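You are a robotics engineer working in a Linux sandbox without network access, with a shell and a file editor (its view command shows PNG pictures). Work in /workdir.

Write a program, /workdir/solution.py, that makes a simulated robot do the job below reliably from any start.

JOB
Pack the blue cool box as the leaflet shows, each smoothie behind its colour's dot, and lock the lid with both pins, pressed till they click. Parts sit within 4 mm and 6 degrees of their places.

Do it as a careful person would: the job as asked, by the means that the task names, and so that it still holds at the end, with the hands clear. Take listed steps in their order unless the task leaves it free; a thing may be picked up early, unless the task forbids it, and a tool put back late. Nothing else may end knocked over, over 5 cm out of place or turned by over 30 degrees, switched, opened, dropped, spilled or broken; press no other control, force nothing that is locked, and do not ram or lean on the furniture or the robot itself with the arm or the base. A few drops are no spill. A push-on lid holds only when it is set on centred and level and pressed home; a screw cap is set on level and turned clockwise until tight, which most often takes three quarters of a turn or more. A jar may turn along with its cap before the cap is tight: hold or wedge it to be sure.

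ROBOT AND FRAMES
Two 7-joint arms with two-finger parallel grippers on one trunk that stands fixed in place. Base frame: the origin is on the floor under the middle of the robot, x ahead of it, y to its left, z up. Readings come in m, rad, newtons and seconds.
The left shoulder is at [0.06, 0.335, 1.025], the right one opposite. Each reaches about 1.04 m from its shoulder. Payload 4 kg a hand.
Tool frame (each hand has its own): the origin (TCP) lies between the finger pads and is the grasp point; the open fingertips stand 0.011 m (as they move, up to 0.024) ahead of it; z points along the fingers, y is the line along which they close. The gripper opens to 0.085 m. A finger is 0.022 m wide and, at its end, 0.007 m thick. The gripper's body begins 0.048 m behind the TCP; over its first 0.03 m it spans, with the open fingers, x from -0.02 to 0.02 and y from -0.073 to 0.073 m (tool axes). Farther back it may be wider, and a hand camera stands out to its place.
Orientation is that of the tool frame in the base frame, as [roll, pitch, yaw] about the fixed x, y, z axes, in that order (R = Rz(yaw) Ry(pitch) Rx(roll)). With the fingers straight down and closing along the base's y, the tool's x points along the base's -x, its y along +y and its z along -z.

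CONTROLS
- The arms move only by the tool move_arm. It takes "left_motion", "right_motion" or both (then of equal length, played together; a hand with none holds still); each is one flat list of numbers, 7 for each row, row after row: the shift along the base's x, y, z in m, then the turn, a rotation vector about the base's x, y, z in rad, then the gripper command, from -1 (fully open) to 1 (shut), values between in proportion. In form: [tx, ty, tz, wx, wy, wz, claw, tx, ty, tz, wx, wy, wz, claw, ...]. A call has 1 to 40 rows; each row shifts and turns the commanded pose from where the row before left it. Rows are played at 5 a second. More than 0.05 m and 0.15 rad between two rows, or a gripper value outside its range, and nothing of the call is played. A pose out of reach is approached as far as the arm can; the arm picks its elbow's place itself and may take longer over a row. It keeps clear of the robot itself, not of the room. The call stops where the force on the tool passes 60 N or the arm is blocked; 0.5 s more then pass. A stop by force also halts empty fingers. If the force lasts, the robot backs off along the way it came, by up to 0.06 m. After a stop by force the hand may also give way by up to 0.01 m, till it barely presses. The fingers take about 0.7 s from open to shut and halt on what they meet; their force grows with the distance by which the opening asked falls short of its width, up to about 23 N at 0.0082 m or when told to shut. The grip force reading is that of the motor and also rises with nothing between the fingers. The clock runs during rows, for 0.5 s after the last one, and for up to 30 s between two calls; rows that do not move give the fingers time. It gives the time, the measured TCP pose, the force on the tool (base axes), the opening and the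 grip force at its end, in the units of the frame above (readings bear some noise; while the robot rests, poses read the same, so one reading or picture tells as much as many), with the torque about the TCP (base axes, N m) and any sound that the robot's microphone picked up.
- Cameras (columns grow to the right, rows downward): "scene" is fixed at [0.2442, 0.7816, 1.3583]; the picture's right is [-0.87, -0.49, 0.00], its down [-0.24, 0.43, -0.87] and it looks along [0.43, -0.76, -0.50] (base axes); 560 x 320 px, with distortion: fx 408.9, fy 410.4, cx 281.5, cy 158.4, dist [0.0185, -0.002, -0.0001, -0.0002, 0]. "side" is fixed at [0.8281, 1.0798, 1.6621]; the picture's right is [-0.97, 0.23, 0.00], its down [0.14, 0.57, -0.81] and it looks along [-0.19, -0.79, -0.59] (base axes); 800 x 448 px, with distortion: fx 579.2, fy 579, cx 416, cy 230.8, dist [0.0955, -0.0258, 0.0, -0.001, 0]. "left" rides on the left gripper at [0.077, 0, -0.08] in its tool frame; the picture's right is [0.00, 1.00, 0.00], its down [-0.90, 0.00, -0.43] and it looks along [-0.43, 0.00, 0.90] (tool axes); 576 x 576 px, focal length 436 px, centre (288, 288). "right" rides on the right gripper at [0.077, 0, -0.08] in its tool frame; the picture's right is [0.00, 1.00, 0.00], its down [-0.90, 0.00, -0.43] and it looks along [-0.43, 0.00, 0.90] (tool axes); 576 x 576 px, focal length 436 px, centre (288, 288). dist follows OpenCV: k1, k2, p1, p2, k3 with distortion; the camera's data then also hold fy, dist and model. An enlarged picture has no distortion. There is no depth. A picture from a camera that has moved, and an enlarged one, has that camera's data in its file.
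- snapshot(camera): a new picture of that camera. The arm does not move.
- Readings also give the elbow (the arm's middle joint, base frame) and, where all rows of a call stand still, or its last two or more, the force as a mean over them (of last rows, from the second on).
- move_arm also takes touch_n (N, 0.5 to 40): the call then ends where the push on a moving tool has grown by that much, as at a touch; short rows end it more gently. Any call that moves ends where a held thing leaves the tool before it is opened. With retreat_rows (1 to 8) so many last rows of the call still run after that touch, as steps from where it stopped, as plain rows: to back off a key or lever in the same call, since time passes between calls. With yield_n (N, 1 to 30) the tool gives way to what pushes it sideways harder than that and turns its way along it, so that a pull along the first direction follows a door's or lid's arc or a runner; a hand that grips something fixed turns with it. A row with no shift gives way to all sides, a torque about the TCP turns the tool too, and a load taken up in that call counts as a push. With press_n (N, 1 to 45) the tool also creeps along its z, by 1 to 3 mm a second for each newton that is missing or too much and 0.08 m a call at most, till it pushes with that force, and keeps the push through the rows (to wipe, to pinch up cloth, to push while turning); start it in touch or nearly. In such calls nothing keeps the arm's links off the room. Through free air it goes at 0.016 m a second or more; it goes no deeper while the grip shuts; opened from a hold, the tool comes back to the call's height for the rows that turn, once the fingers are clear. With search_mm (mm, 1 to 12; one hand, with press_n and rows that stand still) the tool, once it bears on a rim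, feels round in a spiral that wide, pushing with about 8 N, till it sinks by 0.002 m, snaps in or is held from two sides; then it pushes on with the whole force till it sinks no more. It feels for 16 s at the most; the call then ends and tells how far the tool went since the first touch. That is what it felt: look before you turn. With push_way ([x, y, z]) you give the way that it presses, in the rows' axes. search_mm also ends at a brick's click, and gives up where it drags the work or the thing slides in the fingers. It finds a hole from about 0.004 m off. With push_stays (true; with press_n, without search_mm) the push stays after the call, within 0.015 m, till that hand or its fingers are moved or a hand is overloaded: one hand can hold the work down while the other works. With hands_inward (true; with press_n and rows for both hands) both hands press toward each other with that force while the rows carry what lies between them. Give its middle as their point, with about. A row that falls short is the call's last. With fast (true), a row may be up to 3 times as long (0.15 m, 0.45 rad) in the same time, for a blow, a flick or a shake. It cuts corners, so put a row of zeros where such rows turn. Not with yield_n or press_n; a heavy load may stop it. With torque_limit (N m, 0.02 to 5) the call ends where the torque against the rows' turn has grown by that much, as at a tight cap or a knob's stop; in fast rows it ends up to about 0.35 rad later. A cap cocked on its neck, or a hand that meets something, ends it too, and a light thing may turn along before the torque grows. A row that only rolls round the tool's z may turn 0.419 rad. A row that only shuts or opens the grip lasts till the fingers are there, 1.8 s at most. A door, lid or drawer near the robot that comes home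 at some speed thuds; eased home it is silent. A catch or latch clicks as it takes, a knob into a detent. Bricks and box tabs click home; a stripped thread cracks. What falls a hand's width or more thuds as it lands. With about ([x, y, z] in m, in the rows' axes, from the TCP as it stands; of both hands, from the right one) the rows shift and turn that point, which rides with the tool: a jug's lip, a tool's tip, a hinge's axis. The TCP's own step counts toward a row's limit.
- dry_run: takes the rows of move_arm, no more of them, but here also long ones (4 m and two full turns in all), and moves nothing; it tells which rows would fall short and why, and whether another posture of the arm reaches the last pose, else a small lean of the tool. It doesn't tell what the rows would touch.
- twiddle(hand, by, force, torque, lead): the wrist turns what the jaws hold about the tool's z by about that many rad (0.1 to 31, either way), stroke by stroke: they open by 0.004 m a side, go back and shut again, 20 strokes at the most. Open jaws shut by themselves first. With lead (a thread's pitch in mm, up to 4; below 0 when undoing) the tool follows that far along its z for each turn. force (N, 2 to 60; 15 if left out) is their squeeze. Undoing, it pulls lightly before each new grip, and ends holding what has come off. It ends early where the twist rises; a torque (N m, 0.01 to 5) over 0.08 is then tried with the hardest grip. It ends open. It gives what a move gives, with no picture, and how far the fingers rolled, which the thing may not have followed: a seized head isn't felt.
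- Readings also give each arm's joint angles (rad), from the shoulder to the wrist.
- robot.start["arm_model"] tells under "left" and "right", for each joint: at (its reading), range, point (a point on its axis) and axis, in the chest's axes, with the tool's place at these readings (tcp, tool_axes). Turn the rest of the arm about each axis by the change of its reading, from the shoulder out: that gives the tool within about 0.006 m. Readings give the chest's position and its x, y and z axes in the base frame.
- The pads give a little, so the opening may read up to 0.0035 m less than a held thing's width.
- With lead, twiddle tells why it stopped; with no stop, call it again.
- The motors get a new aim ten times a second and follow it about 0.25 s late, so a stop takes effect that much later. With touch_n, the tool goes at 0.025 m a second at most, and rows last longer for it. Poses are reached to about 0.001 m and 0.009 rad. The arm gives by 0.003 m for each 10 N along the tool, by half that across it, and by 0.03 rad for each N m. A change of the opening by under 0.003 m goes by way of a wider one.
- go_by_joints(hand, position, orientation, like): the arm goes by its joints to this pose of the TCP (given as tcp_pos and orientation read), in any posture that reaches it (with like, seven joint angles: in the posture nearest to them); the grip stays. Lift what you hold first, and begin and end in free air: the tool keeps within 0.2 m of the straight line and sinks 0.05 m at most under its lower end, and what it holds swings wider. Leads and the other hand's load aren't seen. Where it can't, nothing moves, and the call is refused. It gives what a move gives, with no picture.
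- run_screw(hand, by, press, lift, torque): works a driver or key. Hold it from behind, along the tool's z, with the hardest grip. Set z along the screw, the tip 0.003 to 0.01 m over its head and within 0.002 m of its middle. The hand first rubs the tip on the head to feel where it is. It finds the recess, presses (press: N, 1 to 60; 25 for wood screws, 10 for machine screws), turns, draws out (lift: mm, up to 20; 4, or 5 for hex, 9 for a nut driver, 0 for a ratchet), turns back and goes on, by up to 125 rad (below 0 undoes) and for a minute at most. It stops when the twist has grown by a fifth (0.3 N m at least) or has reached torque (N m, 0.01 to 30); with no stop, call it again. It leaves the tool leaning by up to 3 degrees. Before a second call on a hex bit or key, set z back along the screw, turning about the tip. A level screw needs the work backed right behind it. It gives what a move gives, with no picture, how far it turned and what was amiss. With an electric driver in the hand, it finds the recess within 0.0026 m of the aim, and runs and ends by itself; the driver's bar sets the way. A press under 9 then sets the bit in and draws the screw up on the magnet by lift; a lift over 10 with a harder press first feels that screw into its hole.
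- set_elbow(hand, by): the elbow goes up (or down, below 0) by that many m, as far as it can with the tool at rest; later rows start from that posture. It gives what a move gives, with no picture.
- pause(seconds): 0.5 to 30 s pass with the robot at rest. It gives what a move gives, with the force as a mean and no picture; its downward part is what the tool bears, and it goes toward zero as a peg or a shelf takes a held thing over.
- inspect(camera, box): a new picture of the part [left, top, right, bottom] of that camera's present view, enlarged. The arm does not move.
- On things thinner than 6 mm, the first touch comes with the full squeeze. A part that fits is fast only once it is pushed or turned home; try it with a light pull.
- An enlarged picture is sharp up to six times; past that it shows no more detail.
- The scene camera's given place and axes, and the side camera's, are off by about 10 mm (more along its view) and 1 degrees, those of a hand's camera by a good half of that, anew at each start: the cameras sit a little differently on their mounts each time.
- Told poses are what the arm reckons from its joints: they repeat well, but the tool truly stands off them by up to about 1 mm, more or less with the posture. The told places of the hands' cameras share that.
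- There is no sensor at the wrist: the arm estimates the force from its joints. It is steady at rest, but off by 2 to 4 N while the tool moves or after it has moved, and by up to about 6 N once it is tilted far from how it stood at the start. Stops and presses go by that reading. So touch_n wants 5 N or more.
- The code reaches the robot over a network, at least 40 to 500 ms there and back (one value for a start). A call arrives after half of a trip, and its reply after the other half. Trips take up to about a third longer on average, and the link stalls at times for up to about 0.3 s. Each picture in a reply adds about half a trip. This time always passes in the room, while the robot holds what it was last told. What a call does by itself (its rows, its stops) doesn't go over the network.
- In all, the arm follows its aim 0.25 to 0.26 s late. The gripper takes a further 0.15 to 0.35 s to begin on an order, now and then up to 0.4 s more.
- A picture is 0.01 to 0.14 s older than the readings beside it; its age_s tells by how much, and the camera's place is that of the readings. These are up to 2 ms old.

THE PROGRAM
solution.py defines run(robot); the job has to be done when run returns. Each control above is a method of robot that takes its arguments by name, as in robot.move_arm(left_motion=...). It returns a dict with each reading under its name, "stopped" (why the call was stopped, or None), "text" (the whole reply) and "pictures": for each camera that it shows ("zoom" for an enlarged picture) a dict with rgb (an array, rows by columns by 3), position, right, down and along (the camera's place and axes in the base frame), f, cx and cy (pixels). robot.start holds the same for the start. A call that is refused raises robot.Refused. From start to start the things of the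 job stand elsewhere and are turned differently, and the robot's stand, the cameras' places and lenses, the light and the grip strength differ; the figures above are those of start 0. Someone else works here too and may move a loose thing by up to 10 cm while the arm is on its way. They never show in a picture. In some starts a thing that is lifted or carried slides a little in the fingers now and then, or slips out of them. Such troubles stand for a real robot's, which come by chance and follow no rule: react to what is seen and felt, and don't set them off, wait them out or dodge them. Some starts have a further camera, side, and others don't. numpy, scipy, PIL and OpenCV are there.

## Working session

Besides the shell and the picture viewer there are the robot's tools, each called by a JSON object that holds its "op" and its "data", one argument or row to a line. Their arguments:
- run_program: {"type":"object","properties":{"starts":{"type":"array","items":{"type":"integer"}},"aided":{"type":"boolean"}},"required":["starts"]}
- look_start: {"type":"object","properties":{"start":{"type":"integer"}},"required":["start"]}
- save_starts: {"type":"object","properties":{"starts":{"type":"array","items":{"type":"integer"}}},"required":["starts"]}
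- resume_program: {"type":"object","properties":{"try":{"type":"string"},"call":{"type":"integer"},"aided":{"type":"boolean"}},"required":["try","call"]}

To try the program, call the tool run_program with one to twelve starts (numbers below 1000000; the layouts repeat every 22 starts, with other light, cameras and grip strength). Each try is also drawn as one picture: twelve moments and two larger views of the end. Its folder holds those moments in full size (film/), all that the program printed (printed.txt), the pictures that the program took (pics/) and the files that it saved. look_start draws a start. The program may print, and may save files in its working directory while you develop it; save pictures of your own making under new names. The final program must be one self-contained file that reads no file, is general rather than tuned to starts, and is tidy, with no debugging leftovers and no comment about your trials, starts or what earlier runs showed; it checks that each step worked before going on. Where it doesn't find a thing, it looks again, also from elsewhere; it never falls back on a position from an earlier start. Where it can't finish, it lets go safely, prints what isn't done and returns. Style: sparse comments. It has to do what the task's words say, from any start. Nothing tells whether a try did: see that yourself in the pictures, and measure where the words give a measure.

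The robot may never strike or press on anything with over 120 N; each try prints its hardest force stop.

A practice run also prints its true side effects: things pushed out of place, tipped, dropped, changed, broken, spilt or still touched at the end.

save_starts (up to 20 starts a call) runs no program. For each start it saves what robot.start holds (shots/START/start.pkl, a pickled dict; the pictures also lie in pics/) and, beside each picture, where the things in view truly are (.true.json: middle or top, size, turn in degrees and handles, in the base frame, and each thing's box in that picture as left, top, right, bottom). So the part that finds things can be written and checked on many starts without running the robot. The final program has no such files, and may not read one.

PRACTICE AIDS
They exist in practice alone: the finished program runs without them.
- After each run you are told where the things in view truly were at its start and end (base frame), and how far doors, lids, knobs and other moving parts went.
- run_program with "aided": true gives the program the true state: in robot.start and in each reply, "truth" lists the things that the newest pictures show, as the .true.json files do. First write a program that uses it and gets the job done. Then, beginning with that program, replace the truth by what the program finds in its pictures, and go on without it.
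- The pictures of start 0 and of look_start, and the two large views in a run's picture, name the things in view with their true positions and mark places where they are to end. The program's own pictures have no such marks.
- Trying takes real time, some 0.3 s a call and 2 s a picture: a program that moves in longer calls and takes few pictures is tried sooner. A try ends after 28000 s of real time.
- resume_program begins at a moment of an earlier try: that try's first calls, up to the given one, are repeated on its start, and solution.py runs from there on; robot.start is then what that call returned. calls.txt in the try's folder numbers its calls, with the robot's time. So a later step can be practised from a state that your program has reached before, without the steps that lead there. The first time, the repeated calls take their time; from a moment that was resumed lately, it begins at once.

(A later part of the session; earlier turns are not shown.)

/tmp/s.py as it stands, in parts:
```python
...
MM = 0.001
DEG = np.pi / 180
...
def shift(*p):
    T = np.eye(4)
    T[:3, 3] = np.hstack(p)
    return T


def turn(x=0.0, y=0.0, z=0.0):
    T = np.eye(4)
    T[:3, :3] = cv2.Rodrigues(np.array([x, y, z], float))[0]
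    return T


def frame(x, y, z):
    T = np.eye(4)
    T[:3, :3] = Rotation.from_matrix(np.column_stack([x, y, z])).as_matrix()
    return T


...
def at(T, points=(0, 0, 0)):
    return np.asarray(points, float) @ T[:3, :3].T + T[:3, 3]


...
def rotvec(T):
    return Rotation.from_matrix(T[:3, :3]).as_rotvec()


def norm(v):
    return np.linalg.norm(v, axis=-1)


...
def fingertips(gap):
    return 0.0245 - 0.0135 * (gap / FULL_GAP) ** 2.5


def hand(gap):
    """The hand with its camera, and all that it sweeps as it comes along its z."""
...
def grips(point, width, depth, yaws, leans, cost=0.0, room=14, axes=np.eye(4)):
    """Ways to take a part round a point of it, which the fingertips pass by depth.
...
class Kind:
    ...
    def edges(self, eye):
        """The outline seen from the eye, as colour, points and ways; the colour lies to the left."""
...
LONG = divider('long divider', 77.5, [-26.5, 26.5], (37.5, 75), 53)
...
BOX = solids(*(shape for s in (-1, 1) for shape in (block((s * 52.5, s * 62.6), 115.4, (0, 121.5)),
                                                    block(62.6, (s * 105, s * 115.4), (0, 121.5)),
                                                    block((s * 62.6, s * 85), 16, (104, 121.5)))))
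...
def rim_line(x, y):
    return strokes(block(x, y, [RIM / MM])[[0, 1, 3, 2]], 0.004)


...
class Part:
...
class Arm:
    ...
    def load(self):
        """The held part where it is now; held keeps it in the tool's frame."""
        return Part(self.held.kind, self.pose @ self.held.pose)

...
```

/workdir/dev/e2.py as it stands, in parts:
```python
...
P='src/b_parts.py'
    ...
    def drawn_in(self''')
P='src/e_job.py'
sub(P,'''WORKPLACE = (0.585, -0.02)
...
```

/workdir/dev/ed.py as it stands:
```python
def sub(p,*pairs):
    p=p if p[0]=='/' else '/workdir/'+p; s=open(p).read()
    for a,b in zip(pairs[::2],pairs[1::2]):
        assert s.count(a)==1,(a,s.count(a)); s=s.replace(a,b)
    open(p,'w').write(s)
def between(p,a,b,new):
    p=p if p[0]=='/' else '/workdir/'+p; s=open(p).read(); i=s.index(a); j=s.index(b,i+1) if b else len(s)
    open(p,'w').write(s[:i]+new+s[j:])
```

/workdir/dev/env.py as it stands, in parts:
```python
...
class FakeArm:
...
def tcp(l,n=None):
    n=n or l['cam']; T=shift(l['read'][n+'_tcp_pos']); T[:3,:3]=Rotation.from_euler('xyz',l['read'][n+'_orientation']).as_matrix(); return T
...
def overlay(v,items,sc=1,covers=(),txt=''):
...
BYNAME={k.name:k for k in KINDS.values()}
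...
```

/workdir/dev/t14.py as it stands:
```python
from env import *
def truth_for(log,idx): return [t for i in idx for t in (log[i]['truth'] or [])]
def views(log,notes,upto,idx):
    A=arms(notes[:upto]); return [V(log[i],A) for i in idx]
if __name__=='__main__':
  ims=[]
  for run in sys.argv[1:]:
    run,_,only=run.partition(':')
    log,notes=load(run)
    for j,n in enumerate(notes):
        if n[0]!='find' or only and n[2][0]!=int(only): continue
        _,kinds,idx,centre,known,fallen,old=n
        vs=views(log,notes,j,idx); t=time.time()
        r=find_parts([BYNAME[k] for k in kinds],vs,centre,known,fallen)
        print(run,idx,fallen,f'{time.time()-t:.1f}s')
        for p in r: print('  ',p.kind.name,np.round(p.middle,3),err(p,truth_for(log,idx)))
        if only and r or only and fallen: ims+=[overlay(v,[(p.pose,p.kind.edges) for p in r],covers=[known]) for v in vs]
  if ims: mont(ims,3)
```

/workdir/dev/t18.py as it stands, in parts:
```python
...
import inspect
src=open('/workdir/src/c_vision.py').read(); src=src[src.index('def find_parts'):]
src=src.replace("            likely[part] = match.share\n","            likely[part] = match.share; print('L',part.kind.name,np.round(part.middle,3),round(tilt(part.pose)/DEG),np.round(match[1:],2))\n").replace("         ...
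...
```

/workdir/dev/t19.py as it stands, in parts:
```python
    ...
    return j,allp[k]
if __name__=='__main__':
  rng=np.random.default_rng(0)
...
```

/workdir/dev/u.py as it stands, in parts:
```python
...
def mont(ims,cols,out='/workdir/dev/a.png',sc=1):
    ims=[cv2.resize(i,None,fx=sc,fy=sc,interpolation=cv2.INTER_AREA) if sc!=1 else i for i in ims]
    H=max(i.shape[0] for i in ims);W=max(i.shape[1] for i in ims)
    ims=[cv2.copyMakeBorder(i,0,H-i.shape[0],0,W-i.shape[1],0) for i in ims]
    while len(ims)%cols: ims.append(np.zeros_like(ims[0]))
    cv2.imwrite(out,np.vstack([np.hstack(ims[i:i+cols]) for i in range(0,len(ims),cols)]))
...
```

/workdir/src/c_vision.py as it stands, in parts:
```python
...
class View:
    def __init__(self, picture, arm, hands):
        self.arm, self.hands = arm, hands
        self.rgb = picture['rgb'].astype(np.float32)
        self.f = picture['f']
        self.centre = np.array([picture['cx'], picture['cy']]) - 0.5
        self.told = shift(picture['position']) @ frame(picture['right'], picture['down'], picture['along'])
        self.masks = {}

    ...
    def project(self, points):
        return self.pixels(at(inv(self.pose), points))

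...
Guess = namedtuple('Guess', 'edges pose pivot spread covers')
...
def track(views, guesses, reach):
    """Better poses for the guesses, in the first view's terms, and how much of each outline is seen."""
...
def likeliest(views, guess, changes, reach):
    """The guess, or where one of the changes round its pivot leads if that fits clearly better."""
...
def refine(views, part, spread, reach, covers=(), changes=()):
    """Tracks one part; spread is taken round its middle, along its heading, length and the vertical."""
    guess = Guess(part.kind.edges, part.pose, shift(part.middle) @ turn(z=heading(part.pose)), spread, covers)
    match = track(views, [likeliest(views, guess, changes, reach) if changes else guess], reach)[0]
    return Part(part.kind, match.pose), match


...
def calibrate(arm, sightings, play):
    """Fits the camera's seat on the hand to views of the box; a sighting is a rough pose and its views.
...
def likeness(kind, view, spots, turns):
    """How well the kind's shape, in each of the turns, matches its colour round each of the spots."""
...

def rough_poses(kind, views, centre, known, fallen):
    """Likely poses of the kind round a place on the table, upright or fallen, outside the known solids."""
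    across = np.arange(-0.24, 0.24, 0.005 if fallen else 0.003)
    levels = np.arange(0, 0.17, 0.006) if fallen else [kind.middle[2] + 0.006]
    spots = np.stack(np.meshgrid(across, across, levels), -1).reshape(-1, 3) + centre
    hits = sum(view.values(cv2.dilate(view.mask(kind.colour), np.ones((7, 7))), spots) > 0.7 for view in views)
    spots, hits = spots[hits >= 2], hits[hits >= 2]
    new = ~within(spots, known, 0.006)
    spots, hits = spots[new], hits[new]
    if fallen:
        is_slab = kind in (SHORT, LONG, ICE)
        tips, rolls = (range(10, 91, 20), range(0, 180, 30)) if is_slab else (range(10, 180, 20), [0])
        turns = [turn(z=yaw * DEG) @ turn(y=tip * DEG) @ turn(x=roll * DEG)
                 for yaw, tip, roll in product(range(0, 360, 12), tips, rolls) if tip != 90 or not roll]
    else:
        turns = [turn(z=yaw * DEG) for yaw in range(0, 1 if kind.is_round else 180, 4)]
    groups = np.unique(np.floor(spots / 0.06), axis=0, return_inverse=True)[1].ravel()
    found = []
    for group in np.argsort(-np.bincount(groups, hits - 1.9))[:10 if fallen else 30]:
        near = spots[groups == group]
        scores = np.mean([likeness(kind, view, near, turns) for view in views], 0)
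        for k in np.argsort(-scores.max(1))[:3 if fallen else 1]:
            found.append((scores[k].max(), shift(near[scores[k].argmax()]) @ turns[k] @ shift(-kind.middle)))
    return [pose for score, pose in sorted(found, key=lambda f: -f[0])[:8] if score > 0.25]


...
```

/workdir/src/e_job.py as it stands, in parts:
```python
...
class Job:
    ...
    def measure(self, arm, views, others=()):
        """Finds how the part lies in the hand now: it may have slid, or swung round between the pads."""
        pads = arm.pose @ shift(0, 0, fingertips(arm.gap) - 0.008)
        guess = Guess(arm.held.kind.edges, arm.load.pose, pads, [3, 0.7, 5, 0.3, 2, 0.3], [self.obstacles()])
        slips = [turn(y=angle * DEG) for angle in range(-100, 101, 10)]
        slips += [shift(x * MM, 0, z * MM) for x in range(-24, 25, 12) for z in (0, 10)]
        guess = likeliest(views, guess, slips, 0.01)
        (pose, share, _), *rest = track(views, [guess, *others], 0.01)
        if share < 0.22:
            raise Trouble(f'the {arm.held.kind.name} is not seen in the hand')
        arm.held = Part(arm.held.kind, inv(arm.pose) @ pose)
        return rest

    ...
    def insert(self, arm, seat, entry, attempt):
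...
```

View /workdir/runs/019_start46/film.png

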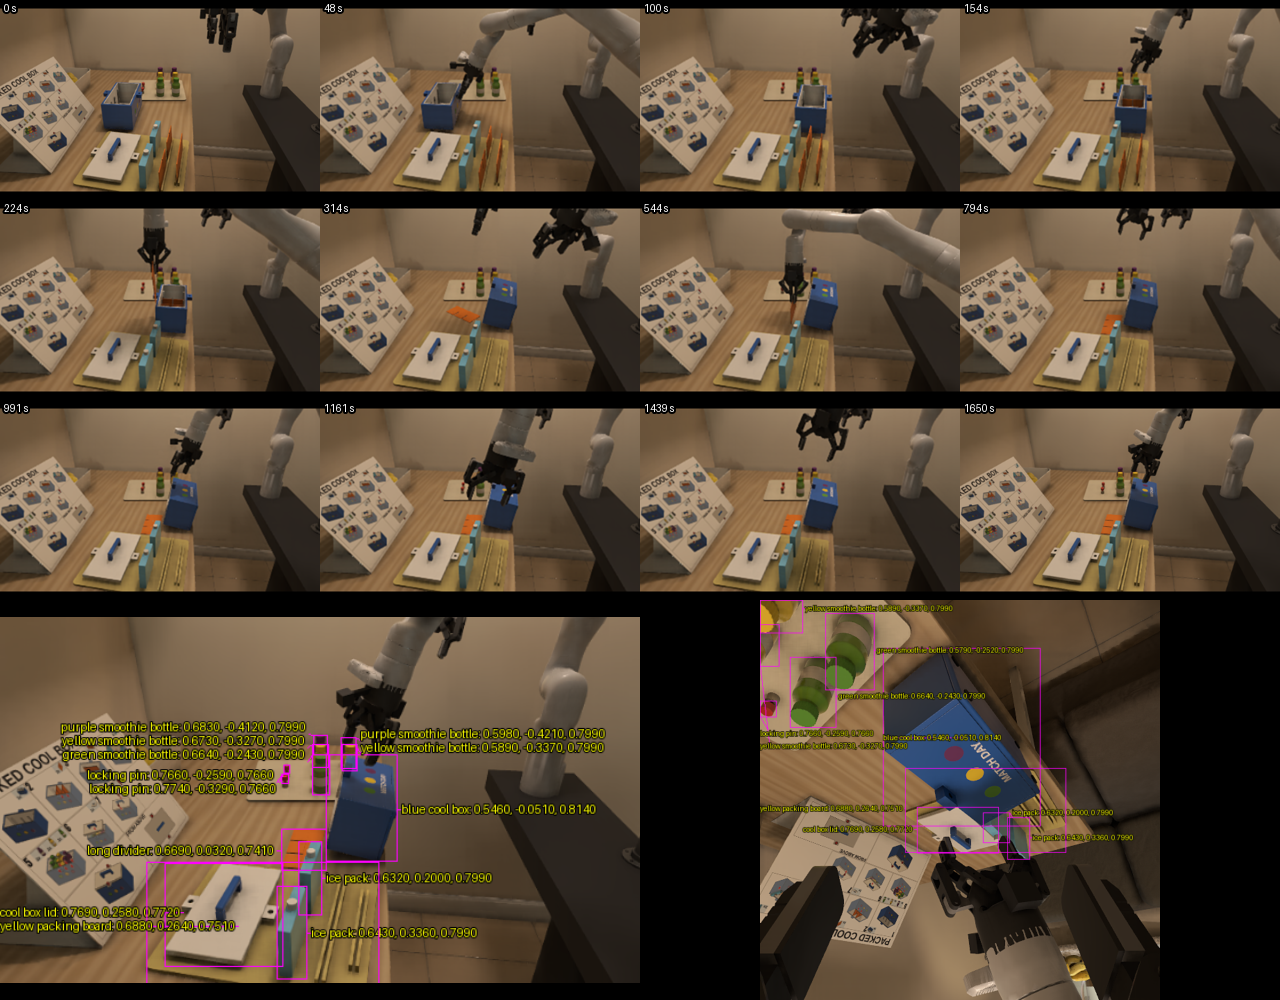

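```bash
cd /workdir; ls runs/019_start46/pics | grep png | tr '\n' ' ' | cut -c1-1200; echo; sed -n '105,175p' runs/019_start46/calls.txt | cut -c1-130
```

```text
000_left.png 000_right.png 000_scene.png 000_side.png 010_left.png 013_left.png 019_left.png 024_left.png 035_left.png 039_left.png 043_left.png 048_left.png 051_zoom.png 055_right.png 058_right.png 064_right.png 067_zoom.png 068_zoom.png 069_zoom.png 073_left.png 077_left.png 080_left.png 084_left.png 092_left.png 093_zoom.png 105_left.png 108_left.png 109_zoom.png 114_left.png 122_left.png 123_zoom.png 133_left.png 137_left.png 138_zoom.png 141_left.png 150_left.png 151_zoom.png 155_left.png 156_zoom.png 159_left.png 160_zoom.png 164_left.png 165_zoom.png 170_right.png 171_left.png 185_right.png 186_zoom.png 195_left.png 198_right.png 203_right.png 206_right.png 209_right.png 213_right.png 216_right.png 219_right.png 224_right.png 227_right.png 230_right.png 233_right.png 237_right.png 241_right.png 244_right.png 249_right.png 253_right.png 257_right.png 261_right.png 262_zoom.png 267_left.png 270_left.png 273_left.png 277_left.png 280_left.png 283_left.png 289_right.png 296_right.png 297_zoom.png 303_left.png 304_right.png 316_left.png 317_zoom.png 326_right.png 329_left.png 333_left.png 336_left.png 340_left.png 343_left.png 346_left.png 349_left.png 352_left.png 355_left.png 3

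105 187.7 s move_arm
106 189.8 s move_arm
107 191.9 s move_arm
108 192.2 s dry_run
109 194.6 s move_arm
110 194.8 s snapshot
111 195.2 s dry_run
112 198.1 s move_arm
113 198.4 s snapshot
114 198.8 s inspect
115 199.4 s dry_run
116 204.3 s move_arm
117 204.5 s snapshot
118 206.9 s move_arm
119 207.8 s move_arm
120 210.4 s move_arm
121 212.1 s move_arm
122 214.1 s move_arm
123 214.3 s dry_run
124 218.1 s move_arm
125 218.3 s snapshot
126 218.7 s inspect
127 221.4 s dry_run
128 223.6 s move_arm
129 223.8 s snapshot
130 224.2 s inspect
131 226.6 s dry_run
132 232.5 s move_arm
133 232.8 s snapshot
134 233.2 s inspect
135 235.6 s dry_run
136 237.9 s move_arm
137 238.1 s snapshot
138 238.5 s inspect
139 241.4 s dry_run
140 243.3 s move_arm
141 243.6 s dry_run
142 246.7 s move_arm
143 246.9 s snapshot
144 247.3 s snapshot
145 249.6 s move_arm
146 250.7 s move_arm
147 253.5 s move_arm
148 255.2 s move_arm
149 256.8 s move_arm
150 258.5 s move_arm
151 260.5 s move_arm
152 260.7 s dry_run
153 263.8 s move_arm
154 264.0 s dry_run
155 269.8 s move_arm
156 270.0 s snapshot
157 270.4 s inspect
158 274.0 s move_arm
159 274.2 s dry_run
160 276.6 s move_arm
161 277.9 s move_arm
162 279.6 s move_arm
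163 281.3 s move_arm
164 283.5 s move_arm
165 283.7 s snapshot
166 284.1 s dry_run
167 290.3 s move_arm
168 290.5 s snapshot
169 292.1 s set_elbow
170 292.3 s dry_run
171 296.4 s move_arm
172 296.6 s snapshot
173 297.0 s dry_run
174 301.0 s move_arm
175 301.2 s snapshot
```

```bash
cd /workdir && cat > dev/mp.py <<'EOF'
# mp.py cols scale RUN n n n : montage of raw pics by number
from u import *
import sys,glob
ims=[]
for n in sys.argv[4:]:
    f=glob.glob(f'/workdir/runs/{sys.argv[3]}/pics/{int(n):03d}_*.png')[0]
    im=cv2.resize((255*(cv2.imread(f)/255)**.8).astype(np.uint8),(576,576)); cv2.putText(im,f.split('/')[-1],(4,24),0,.9,(0,255,255),2); ims.append(im)
mont(ims,int(sys.argv[1]),sc=float(sys.argv[2]))
EOF
cd dev && python3 mp.py 4 0.6 019_start46 141 150 151 155 156 159 160 164 165 170 171 185
```

```text
(no output)
```

View /workdir/dev/a.png

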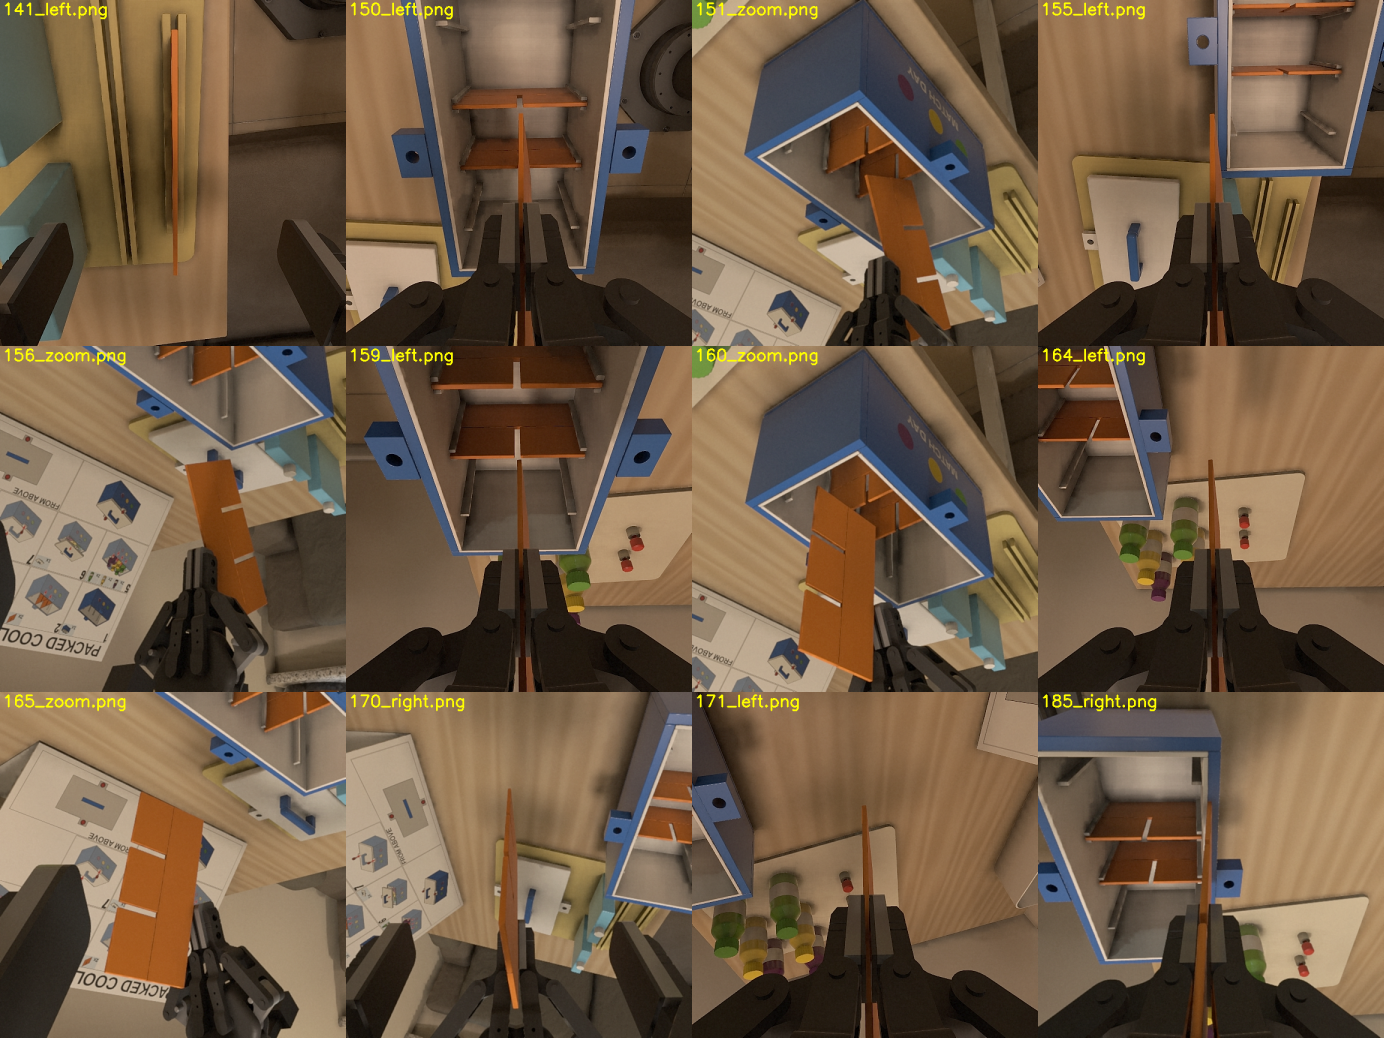

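```bash
cd /workdir/dev && cat ../runs/019_start46/pics/185_right.json | tr -d '\n ' | cut -c1-500; echo; cat > t26.py <<'EOF'
from env import *
import json
ims=[]
for n in sys.argv[2:]:
    f=glob.glob(f'/workdir/runs/{sys.argv[1]}/pics/{int(n):03d}_*.png')[0]; d=json.load(open(f[:-3]+'json')); im=cv2.imread(f); d['rgb']=im[...,::-1]
    v=View(d,FakeArm('x'),None); print(n,np.round(d['position'],3),np.round(d['along'],2),np.round(d['down'],2))
    im=(255*(im/255)**.8).astype(np.uint8)
    for u,w in v.project(at(shift(.587,-.019,.74),rim_line(55,108)[0])): cv2.circle(im,(int(u),int(w)),2,(0,255,0),-1)
    im=cv2.resize(im,(576,576)); cv2.putText(im,f.split('/')[-1],(4,24),0,.9,(0,255,255),2); ims.append(im)
mont(ims,3,sc=.75)
EOF
python3 t26.py 019_start46 170 171 185 186 195 198
```

```text
{"position":[0.5895,0.1214,1.0328],"right":[0.9991,-0.0032,0.0424],"down":[-0.0284,-0.7935,0.6079],"along":[0.0317,-0.6085,-0.7929],"f":435.5,"cx":288.0,"cy":288.0,"age_s":0.039}

170 [ 0.708 -0.199  1.119] [ 0.19  0.7  -0.69] [-0.18  0.72  0.67]
171 [0.722 0.093 1.066] [ 0.18 -0.71 -0.68] [-0.19 -0.71  0.68]
185 [0.59  0.121 1.033] [ 0.03 -0.61 -0.79] [-0.03 -0.79  0.61]
186 [0.359 0.304 1.153] [ 0.47 -0.67 -0.57] [ 0.33 -0.47  0.82]
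195 [0.359 0.304 1.153] [ 0.47 -0.67 -0.57] [ 0.33 -0.47  0.82]
198 [ 0.501 -0.178  1.176] [ 0.37  0.42 -0.83] [0.1  0.87 0.48]
```

View /workdir/dev/a.png

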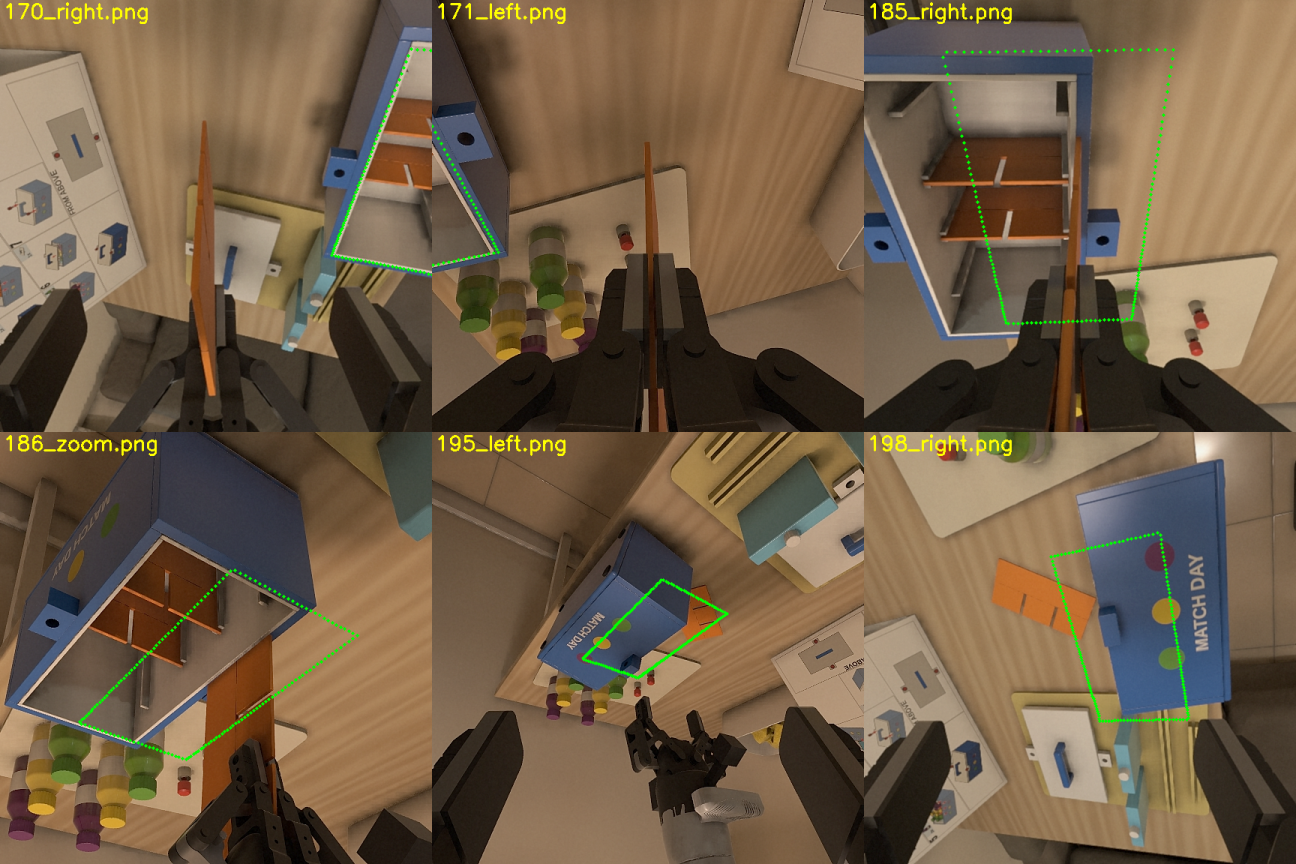

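```bash
cd /workdir/dev && python3 - <<'EOF'
from env import *
import json
st=pickle.load(open('/workdir/shots/0/start.pkl','rb'))
class R: start=st
a=Arm(R,'left')
for n in (84,92,114,122,141,150,155,159,164,171):
    f=glob.glob(f'/workdir/runs/019_start46/pics/{n:03d}_*.json')[0]; d=json.load(open(f))
    T=shift(d['position'])@frame(d['right'],d['down'],d['along'])@inv(a.camera)
    print(n,np.round(at(T),3),'z',np.round(T[:3,2],2),'x',np.round(T[:3,0],2),'ahead',np.round(at(T,[0,0,.06]),3))
EOF
cd ..; grep -h -E 'line_up/measure.*(divider|ice|lid)' runs/01[3-5]_*/printed.txt | python3 -c "
import sys,re
for l in sys.stdin:
    m=re.search(r'share ([\d.]+) moved \[([^]]*)\] \[([^]]*)\] (\w+)',l); t=list(map(float,m[2].split())); r=list(map(float,m[3].split()))
    if abs(r[1])>3 or max(map(abs,t))>4: print(m[4],m[1],t,r)
"; grep -H JUMP runs/01[3-5]_*/printed.txt | cut -c1-100
```

```text
84 [0.588 0.204 0.886] z [-0.06 -0.   -1.  ] x [-0.08 -1.    0.01] ahead [0.585 0.204 0.826]
92 [ 0.587 -0.048  0.956] z [-0. -0. -1.] x [ 1.   -0.01 -0.  ] ahead [ 0.587 -0.048  0.896]
114 [0.588 0.34  0.885] z [ 0.1 -0.  -1. ] x [0.08 1.   0.01] ahead [0.594 0.34  0.825]
122 [0.593 0.003 0.954] z [ 0.   -0.03 -1.  ] x [ 1.   -0.01  0.  ] ahead [0.593 0.002 0.894]
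141 [0.549 0.274 0.887] z [-0.06  0.   -1.  ] x [-0.08 -1.    0.  ] ahead [0.546 0.275 0.827]
150 [ 0.586 -0.023  0.955] z [ 0.    0.01 -1.  ] x [-0.   -1.   -0.01] ahead [ 0.586 -0.022  0.895]
155 [0.654 0.047 1.008] z [ 0.    0.01 -1.  ] x [-0.   -1.   -0.01] ahead [0.655 0.048 0.948]
159 [ 0.587 -0.019  0.952] z [ 0.   -0.44 -0.9 ] x [-0.01  0.9  -0.44] ahead [ 0.587 -0.045  0.898]
164 [0.706 0.012 1.018] z [ 0.   -0.44 -0.9 ] x [-0.01  0.9  -0.44] ahead [ 0.706 -0.015  0.964]
171 [ 0.735 -0.006  1.018] z [ 0.24 -0.33 -0.91] x [ 0.09  0.94 -0.32] ahead [ 0.749 -0.026  0.964]
long 0.92 [-7.2, 0.5, -2.3] [0.2, -0.0, 0.2]
short 0.81 [-6.6, 0.2, 5.8] [0.1, 1.3, -0.1]
short 0.88 [-5.5, 0.0, -0.5] [0.1, 0.3, -0.1]
lid 0.88 [-0.6, 0.6, -0.1] [-0.1, 4.6, 0.2]
short 0.85 [-6.5, 0.9, -2.5] [-0.2, -0.2, -0.5]
long 0.86 [-7.1, -0.4, -1.0] [0.1, 0.1, 0.2]
lid 0.81 [-0.5, -0.0, -1.5] [-0.8, -5.9, 0.1]
short 0.93 [-5.1, 0.4, -1.4] [-0.0, 0.5, 0.1]
lid 0.82 [-4.1, 0.7, 0.1] [0.0, 0.0, -0.2]
long 0.88 [-7.6, -0.2, -1.6] [0.2, -0.2, 0.2]
short 0.78 [-5.6, -0.4, -0.4] [-0.1, 0.8, 0.1]
long 0.88 [-9.2, -0.1, 0.3] [0.1, 0.4, 0.2]
runs/013_start13/printed.txt:JUMP [-0.7  0.7  0.8] [-0.1 -0.  -0. ]
runs/013_start20/printed.txt:JUMP [-15.3   0.2   0.6] [ 0.1 -0.5  0.1]
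runs/014_start12/printed.txt:JUMP [-0.2 -0.3  0.4] [-0.3 -0.9 -0.6]
runs/014_start19/printed.txt:JUMP [ 1.7  0.5 -0.8] [-0.1 -1.  -0.4]
runs/014_start19/printed.txt:JUMP [ 4.8 -1.1 -0.3] [ 0.1 -5.1 -0. ]
runs/014_start23/printed.txt:JUMP [ 0.1  0.  -1.1] [ 0.1  0.8 -0. ]
runs/014_start23/printed.txt:JUMP [0.3 0.3 3.3] [ 0. -8.  0.]
runs/014_start26/printed.txt:JUMP [-11.6  -3.   11.3] [ 0.4 -0.4 -0.4]
runs/015_start29/printed.txt:JUMP [-1.7  0.5  0.2] [ 0.1  1.1 -0. ]
runs/015_start34/printed.txt:JUMP [-2.2 -0.3 -1.3] [-0.2  0.2 -0.5]
runs/015_start36/printed.txt:JUMP [ 0.5  0.3 -1.1] [0.1 0.5 0. ]
runs/015_start39/printed.txt:JUMP [-8.5 -0.1  1.9] [-0.   0.3  0. ]
```

```bash
cd /workdir/dev && cat > t27.py <<'EOF'
from env import *
import json
st=pickle.load(open('/workdir/shots/0/start.pkl','rb'))
class R: start=st
a=Arm(R,'left')
def get(n):
    f=glob.glob(f'/workdir/runs/019_start46/pics/{n:03d}_*.png')[0]; d=json.load(open(f[:-3]+'json')); im=cv2.imread(f); d['rgb']=im[...,::-1]
    return View(d,FakeArm('x'),None),(255*(im/255)**.8).astype(np.uint8)
ims=[]
for n in (150,155,159):
    v,_=get(n); T=v.told@inv(a.camera); P=T@inv(LONG.grips[0].pose)
    v,im=get(n+1)
    for c,pts,_ in LONG.edges(at(inv(P)@v.pose)):
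        for u,w in v.project(at(P,pts)): cv2.circle(im,(int(u),int(w)),2,(0,255,0),-1)
    ims.append(cv2.resize(im,(576,576)))
mont(ims,3,sc=.9)
EOF
python3 t27.py
```

```text
(no output)
```

View /workdir/dev/a.png

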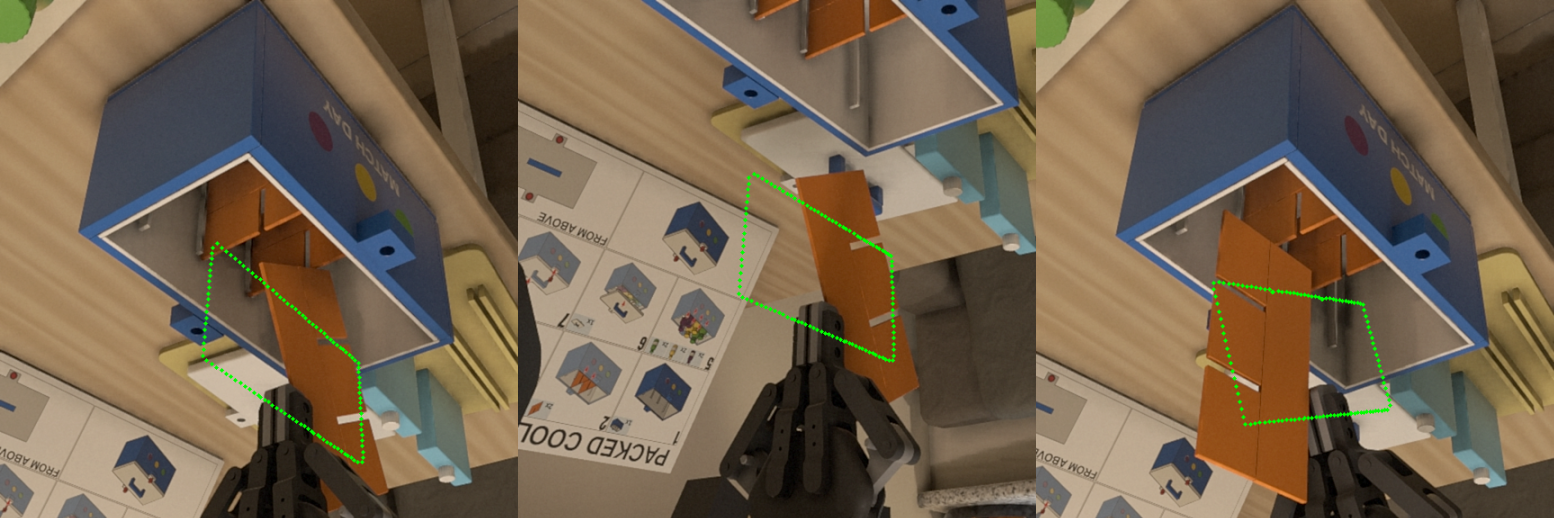

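```bash
cd /workdir/dev && cat > t28.py <<'EOF'
from env import *
import json
st=pickle.load(open('/workdir/shots/0/start.pkl','rb'))
class R: start=st
cam=Arm(R,'left').camera; A={n:FakeArm(n) for n in('left','right')}
def get(n,arm,gap=.085,other=None):
    f=glob.glob(f'/workdir/runs/019_start46/pics/{n:03d}_*.png')[0]; d=json.load(open(f[:-3]+'json')); d['rgb']=cv2.imread(f)[...,::-1]
    v=View(d,A[arm],None); v.tcp=v.told@inv(cam); v.hands=v.tcp@hand(gap)
    if other is not None: v.hands=np.vstack([v.hands,other.hands])
    return v
W=shift(.587,-.019,.74)
box=calibrate(A['left'],[(shift(.808,-.023,.74)@turn(z=DEG),[get(n,'left') for n in(10,13,19)]),(W,[get(n,'left') for n in(39,43,48,51)])],20)
box=calibrate(A['right'],[(box,[get(n,'right') for n in(55,58,64,67)])],1)
def case(n,a='left'):
    v=get(n,a,.003); return v.tcp,[v,get(n+1,'right' if a=='left' else 'left',.085,v)]
if __name__=='__main__':
  held=inv(LONG.grips[0].pose); ims=[]
  for n in(150,155,159,164):
    T,views=case(n)
    pads=T@shift(0,0,fingertips(.003)-.008)
    def rep(tag,g):
        pose,share,pts=track(views,[g],.01)[0]; d=inv(pads)@pose@LONG.grips[0].pose@inv(T)@pads
        print(n,tag,round(share,2),pts,np.round(at(d)*1000),np.round(rotvec(d)/DEG)); return pose
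    guess=Guess(LONG.edges,T@held,pads,[3,.7,5,.3,2,.3],[box@BOX])
    rots=[turn(y=a*DEG) for a in range(-100,101,10)]; sh=[shift(x*MM,0,z*MM) for x in range(-24,25,12) for z in(0,10)]
    pose=rep('old',likeliest(views,guess,rots+sh,.01)); held=inv(T)@pose
    t=time.time(); p2=rep('new',likeliest(views,guess._replace(pose=T@inv(LONG.grips[0].pose)),[r@s for r in rots for s in sh],.01)); print(time.time()-t)
    ims.append(overlay(views[1],[(pose,LONG.edges),(p2,LONG.edges)]))
  mont(ims,4,sc=.6)
EOF
OMP_NUM_THREADS=1 python3 t28.py
```

```text
150 old 0.24 57 [ 6.  0. 15.] [-0. -2.  1.]
150 new 0.41 92 [-20.   0.  12.] [-0. 25. -0.]
10.797150135040283
155 old 0.69 168 [-15.  -0.  18.] [ -1. -63.   0.]
155 new 0.65 139 [-13.  -0.  18.] [ -0. -63.   1.]
11.730626106262207
159 old 0.55 147 [-16.  -0.  19.] [ -1. -65.   0.]
159 new 0.53 135 [-13.  -0.  19.] [ -1. -66.   0.]
10.778300523757935
164 old 0.64 183 [-16.  -0.  19.] [ -1. -64.  -0.]
164 new 0.64 161 [-15.  -0.  19.] [ -0. -65.  -0.]
11.543550729751587
```

View /workdir/dev/a.png

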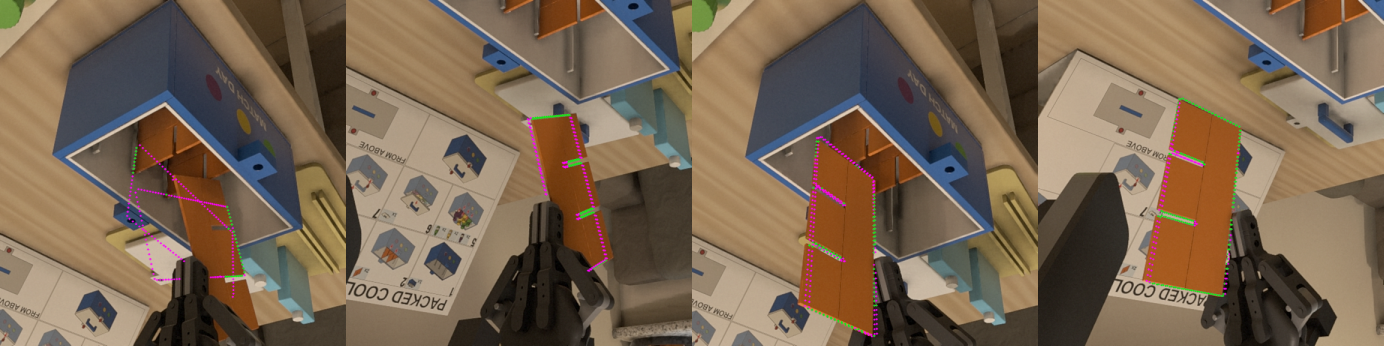

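```bash
cd /workdir/dev && ls ../runs/019_start2051/pics | grep png | sed -n '20,38p' | tr '\n' ' '; sed -n '66,80p' ../runs/019_start2051/calls.txt | tr '\n' ';'; cd ..; grep -h -E 'line_up/measure.*tilt|hand_over/measure.*tilt' runs/01[3-8]_*/printed.txt | python3 -c "
import sys,re,collections,numpy as np
D=collections.defaultdict(list)
for l in sys.stdin:
    m=re.search(r'TRACK (\w+).*share ([\d.]+) moved \[([^]]*)\] \[([^]]*)\] ([a-z ]+) \[',l); D[m[1],m[5].split()[-1]].append(float(m[2]))
for k,v in sorted(D.items()): print(k,len(v),np.sort(v)[:6],np.median(v))
"; cd dev; python3 mp.py 4 0.55 019_start2051 $(ls ../runs/019_start2051/pics | grep png | sed -n '23,26p' | cut -c1-3 | sed 's/^0//')
```

```text
072_left.png 075_left.png 079_left.png 083_left.png 095_right.png 099_left.png 102_left.png 103_zoom.png 107_left.png 111_left.png 115_left.png 119_left.png 123_left.png 126_left.png 130_right.png 133_left.png 136_left.png 137_zoom.png 140_left.png 66 100.1 s dry_run;67 101.9 s move_arm;68 101.9 s snapshot;69 104.0 s move_arm;70 104.7 s move_arm;71 107.5 s move_arm;72 109.1 s move_arm;73 109.2 s dry_run;74 113.8 s move_arm;75 114.6 s move_arm;76 116.5 s move_arm;77 117.5 s move_arm;78 117.6 s snapshot;79 117.7 s dry_run;80 119.8 s move_arm;('hand_over', 'divider') 16 [0.55 0.59 0.63 0.74 0.81 0.81] 0.895
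('hand_over', 'pack') 17 [0.45 0.72 0.77 0.77 0.79 0.79] 0.81
('hand_over', 'pin') 6 [0.74 0.77 0.82 0.88 0.92 0.97] 0.85
('hand_over', 'smoothie') 8 [0.07 0.44 0.44 0.48 0.51 0.53] 0.495
('line_up', 'divider') 132 [0.66 0.69 0.71 0.72 0.73 0.74] 0.855
('line_up', 'lid') 93 [0.64 0.68 0.69 0.7  0.72 0.73] 0.87
('line_up', 'pack') 83 [0.34 0.35 0.37 0.37 0.42 0.47] 0.9
('line_up', 'pin') 61 [0.46 0.53 0.56 0.6  0.63 0.63] 0.71
('line_up', 'smoothie') 212 [0.3  0.36 0.39 0.4  0.41 0.42] 0.58
```

View /workdir/dev/a.png

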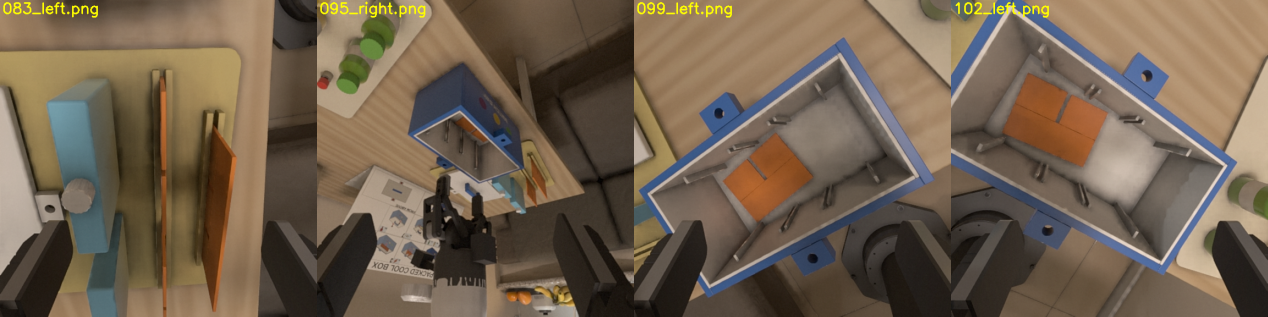

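```bash
cd /workdir && python3 - <<'EOF'
import sys; sys.path.insert(0,'dev')
from ed import *
sub('src/c_vision.py','''def rough_poses(''','''def slips(views, part, pads):
    """Ways that a held part may have moved between the pads: plain shifts, and each turn with its likeliest shift."""
    yield from (shift(x * MM, 0, z * MM) for x in range(-24, 25, 12) for z in (0, 10))
    plane = np.stack(np.mgrid[-30:31:3, 0:1, -6:28:3], -1).reshape(-1, 3) * MM
    for angle in range(-120, 121, 8):
        turned = pads @ turn(y=angle * DEG) @ inv(pads) @ part.pose
        spots = at(turned, part.kind.middle) + at(pads, plane) - at(pads)
        scores = sum(likeness(part.kind, view, spots, [shift(-at(turned)) @ turned])[0] for view in views)
        yield shift(plane[scores.argmax()]) @ turn(y=angle * DEG)


def rough_poses(''')
sub('src/e_job.py','''        slips = [turn(y=angle * DEG) for angle in range(-100, 101, 10)]
        slips += [shift(x * MM, 0, z * MM) for x in range(-24, 25, 12) for z in (0, 10)]
        guess = likeliest(views, guess, slips, 0.01)
''','''        guess = likeliest(views, guess, slips(views, arm.load, pads), 0.01)
''')
sub('dev/t28.py','[r@s for r in rots for s in sh]','slips(views,Part(LONG,T@inv(LONG.grips[0].pose)),pads)','[(pose,LONG.edges),(p2,LONG.edges)]','[(p2,LONG.edges)]')
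EOF
cd dev; cat > t29.py <<'EOF'
from t14 import *
rng=np.random.default_rng(0)
for run in sys.argv[1:]:
    log,notes=load(run); t=time.time(); n_=0
    for j,n in enumerate(notes):
        if n[0]=='track' and n[1].endswith('measure'):
            _,tag,idx,gs,reach,res=n; name,*g=gs[0]; kind=BYNAME[name]; guess=Guess(kind.edges,*g); vs=views(log,notes,j,idx); P=guess.pivot
            ref=track(vs,[guess],.01)[0]; n_+=1
            for mode in(0,1):
                ch=shift(rng.uniform(-.015,.015),0,rng.uniform(0,.018))@turn(y=rng.uniform(-1.3,1.3)) if mode else np.eye(4)
                g1=guess._replace(pose=P@inv(ch)@inv(P)@guess.pose)
                m=track(vs,[likeliest(vs,g1,slips(vs,Part(kind,g1.pose),P),.01)],.01)[0]
                e=norm(at(m.pose,kind.corners)-at(ref.pose,kind.corners)).max()*1000
                if e>(3 if mode else 1.5): print(run,tag,idx,name,'perturbed' if mode else 'nominal',round(ref.share,2),'->',round(m.share,2),'err',round(e,1),flush=True)
    print(run,n_,round((time.time()-t)/max(n_,1)/2,1),flush=True)
EOF
export OMP_NUM_THREADS=1; (timeout 550 python3 t29.py 015_start{28,29,38,39} 014_start22 > /tmp/a.txt 2>&1 &) ; python3 t28.py; timeout 500 python3 t29.py 015_start{34,35} 014_start{23,19} > /tmp/b.txt 2>&1; sleep 30; cut -c1-200 /tmp/a.txt /tmp/b.txt
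```

```text
150 old 0.24 57 [ 6.  0. 15.] [-0. -2.  1.]
150 new 0.64 139 [-27.  -0.  26.] [ -1. -64.   1.]
2.3171398639678955
155 old 0.69 168 [-15.  -0.  18.] [ -1. -63.   0.]
155 new 0.72 155 [-24.  -0.  23.] [ -0. -63.   0.]
2.5127973556518555
159 old 0.55 147 [-16.  -0.  19.] [ -1. -65.   0.]
159 new 0.55 126 [-20.  -0.  19.] [ -0. -63.   0.]
2.610356569290161
164 old 0.64 183 [-16.  -0.  19.] [ -1. -64.  -0.]
164 new 0.67 173 [-16.  -0.  19.] [ -1. -65.  -0.]
2.6709959506988525
015_start28 14 1.6
015_start29 14 1.6
015_start38 15 1.6
015_start39 14 1.5
014_start22 line_up/measure [56, 57] long divider perturbed 0.78 -> 0.84 err 172.4
014_start22 17 1.7
015_start34 16 1.4
015_start35 14 1.7
014_start23 hand_over/measure [40, 41] short divider perturbed 0.94 -> 0.95 err 129.6
014_start23 24 1.7
014_start19 line_up/measure [71, 72] ice pack perturbed 0.34 -> 0.22 err 12.9
014_start19 line_up/measure [73, 74] ice pack perturbed 0.37 -> 0.37 err 9.2
014_start19 line_up/measure [75, 76] ice pack perturbed 0.37 -> 0.28 err 5.2
014_start19 line_up/measure [77, 78] ice pack perturbed 0.36 -> 0.34 err 10.4
014_start19 22 1.6
```

View /workdir/dev/a.png

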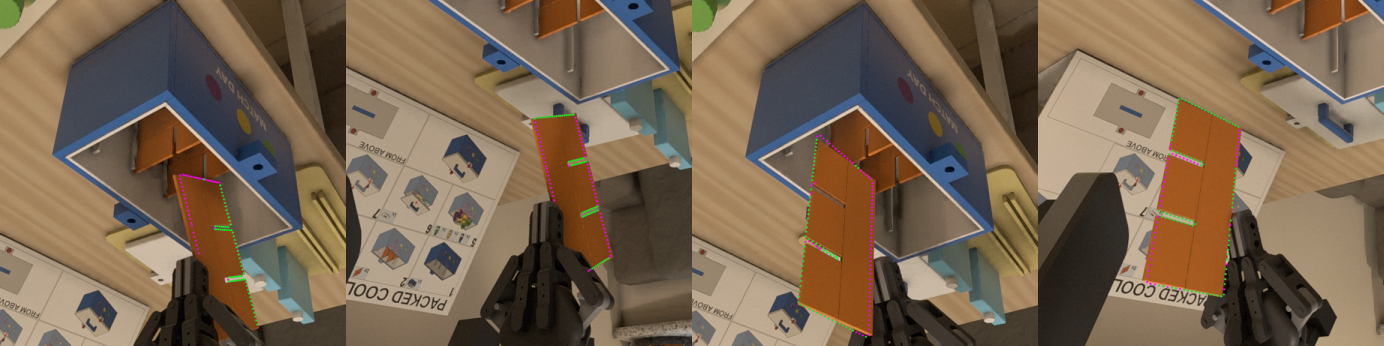

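```bash
cd /workdir/dev && cat > t30.py <<'EOF'
from t28 import *
ims=[]
for n in(155,164):
    T,views=case(n); pads=T@shift(0,0,fingertips(.003)-.008); P=T@inv(LONG.grips[0].pose)
    g=Guess(LONG.edges,P,pads,[3,.7,5,.3,2,.3],[box@BOX])
    g=likeliest(views,g,slips(views,Part(LONG,P),pads),.01)
    for v in views: print(n,track([v],[g],.004)[0][1:])
    p,m=refine(views[1:],Part(LONG,g.pose),[15,15,15,8,8,8],.01); d=inv(g.pose)@p.pose; print(m[1:],np.round(at(d)*1000,1),np.round(rotvec(d)/DEG,1))
    ims.append(overlay(views[1],[(g.pose,LONG.edges)]))
mont(ims,2,sc=1)
EOF
python3 t30.py; grep -A12 'long div' ../shots/0/pics/*scene*.true.json | tr -d ' \n' | cut -c1-300
```

```text
155 (np.float64(0.6774193548387096), np.int64(63))
155 (np.float64(0.7364341085271318), np.int64(95))
(np.float64(0.9682539682539683), np.int64(122)) [6.1 0.1 6.7] [ 0.4 -5.4 -0.3]
164 (np.float64(0.7029702970297029), np.int64(71))
164 (np.float64(0.6026490066225165), np.int64(91))
(np.float64(0.9139072847682119), np.int64(138)) [6.9 2.6 2.1] [ 1.6 -4.2  0.2]
{"time_s":0.0,"things":[{"name":"bluecoolbox","centre":[0.812,-0.005,0.801],"size":[0.232,0.17,0.122],"yaw":-96.0,"tilt":0,"foot_top_z":[0.74,0.862],"box":[199,120,292,206]},{"name":"shortdivider","centre":[0.589,0.356,0.785],"size":[0.103,0.003,0.075],"yaw":-89.0,"tilt":3,"foot_top_z":[0.748,0.823]
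```

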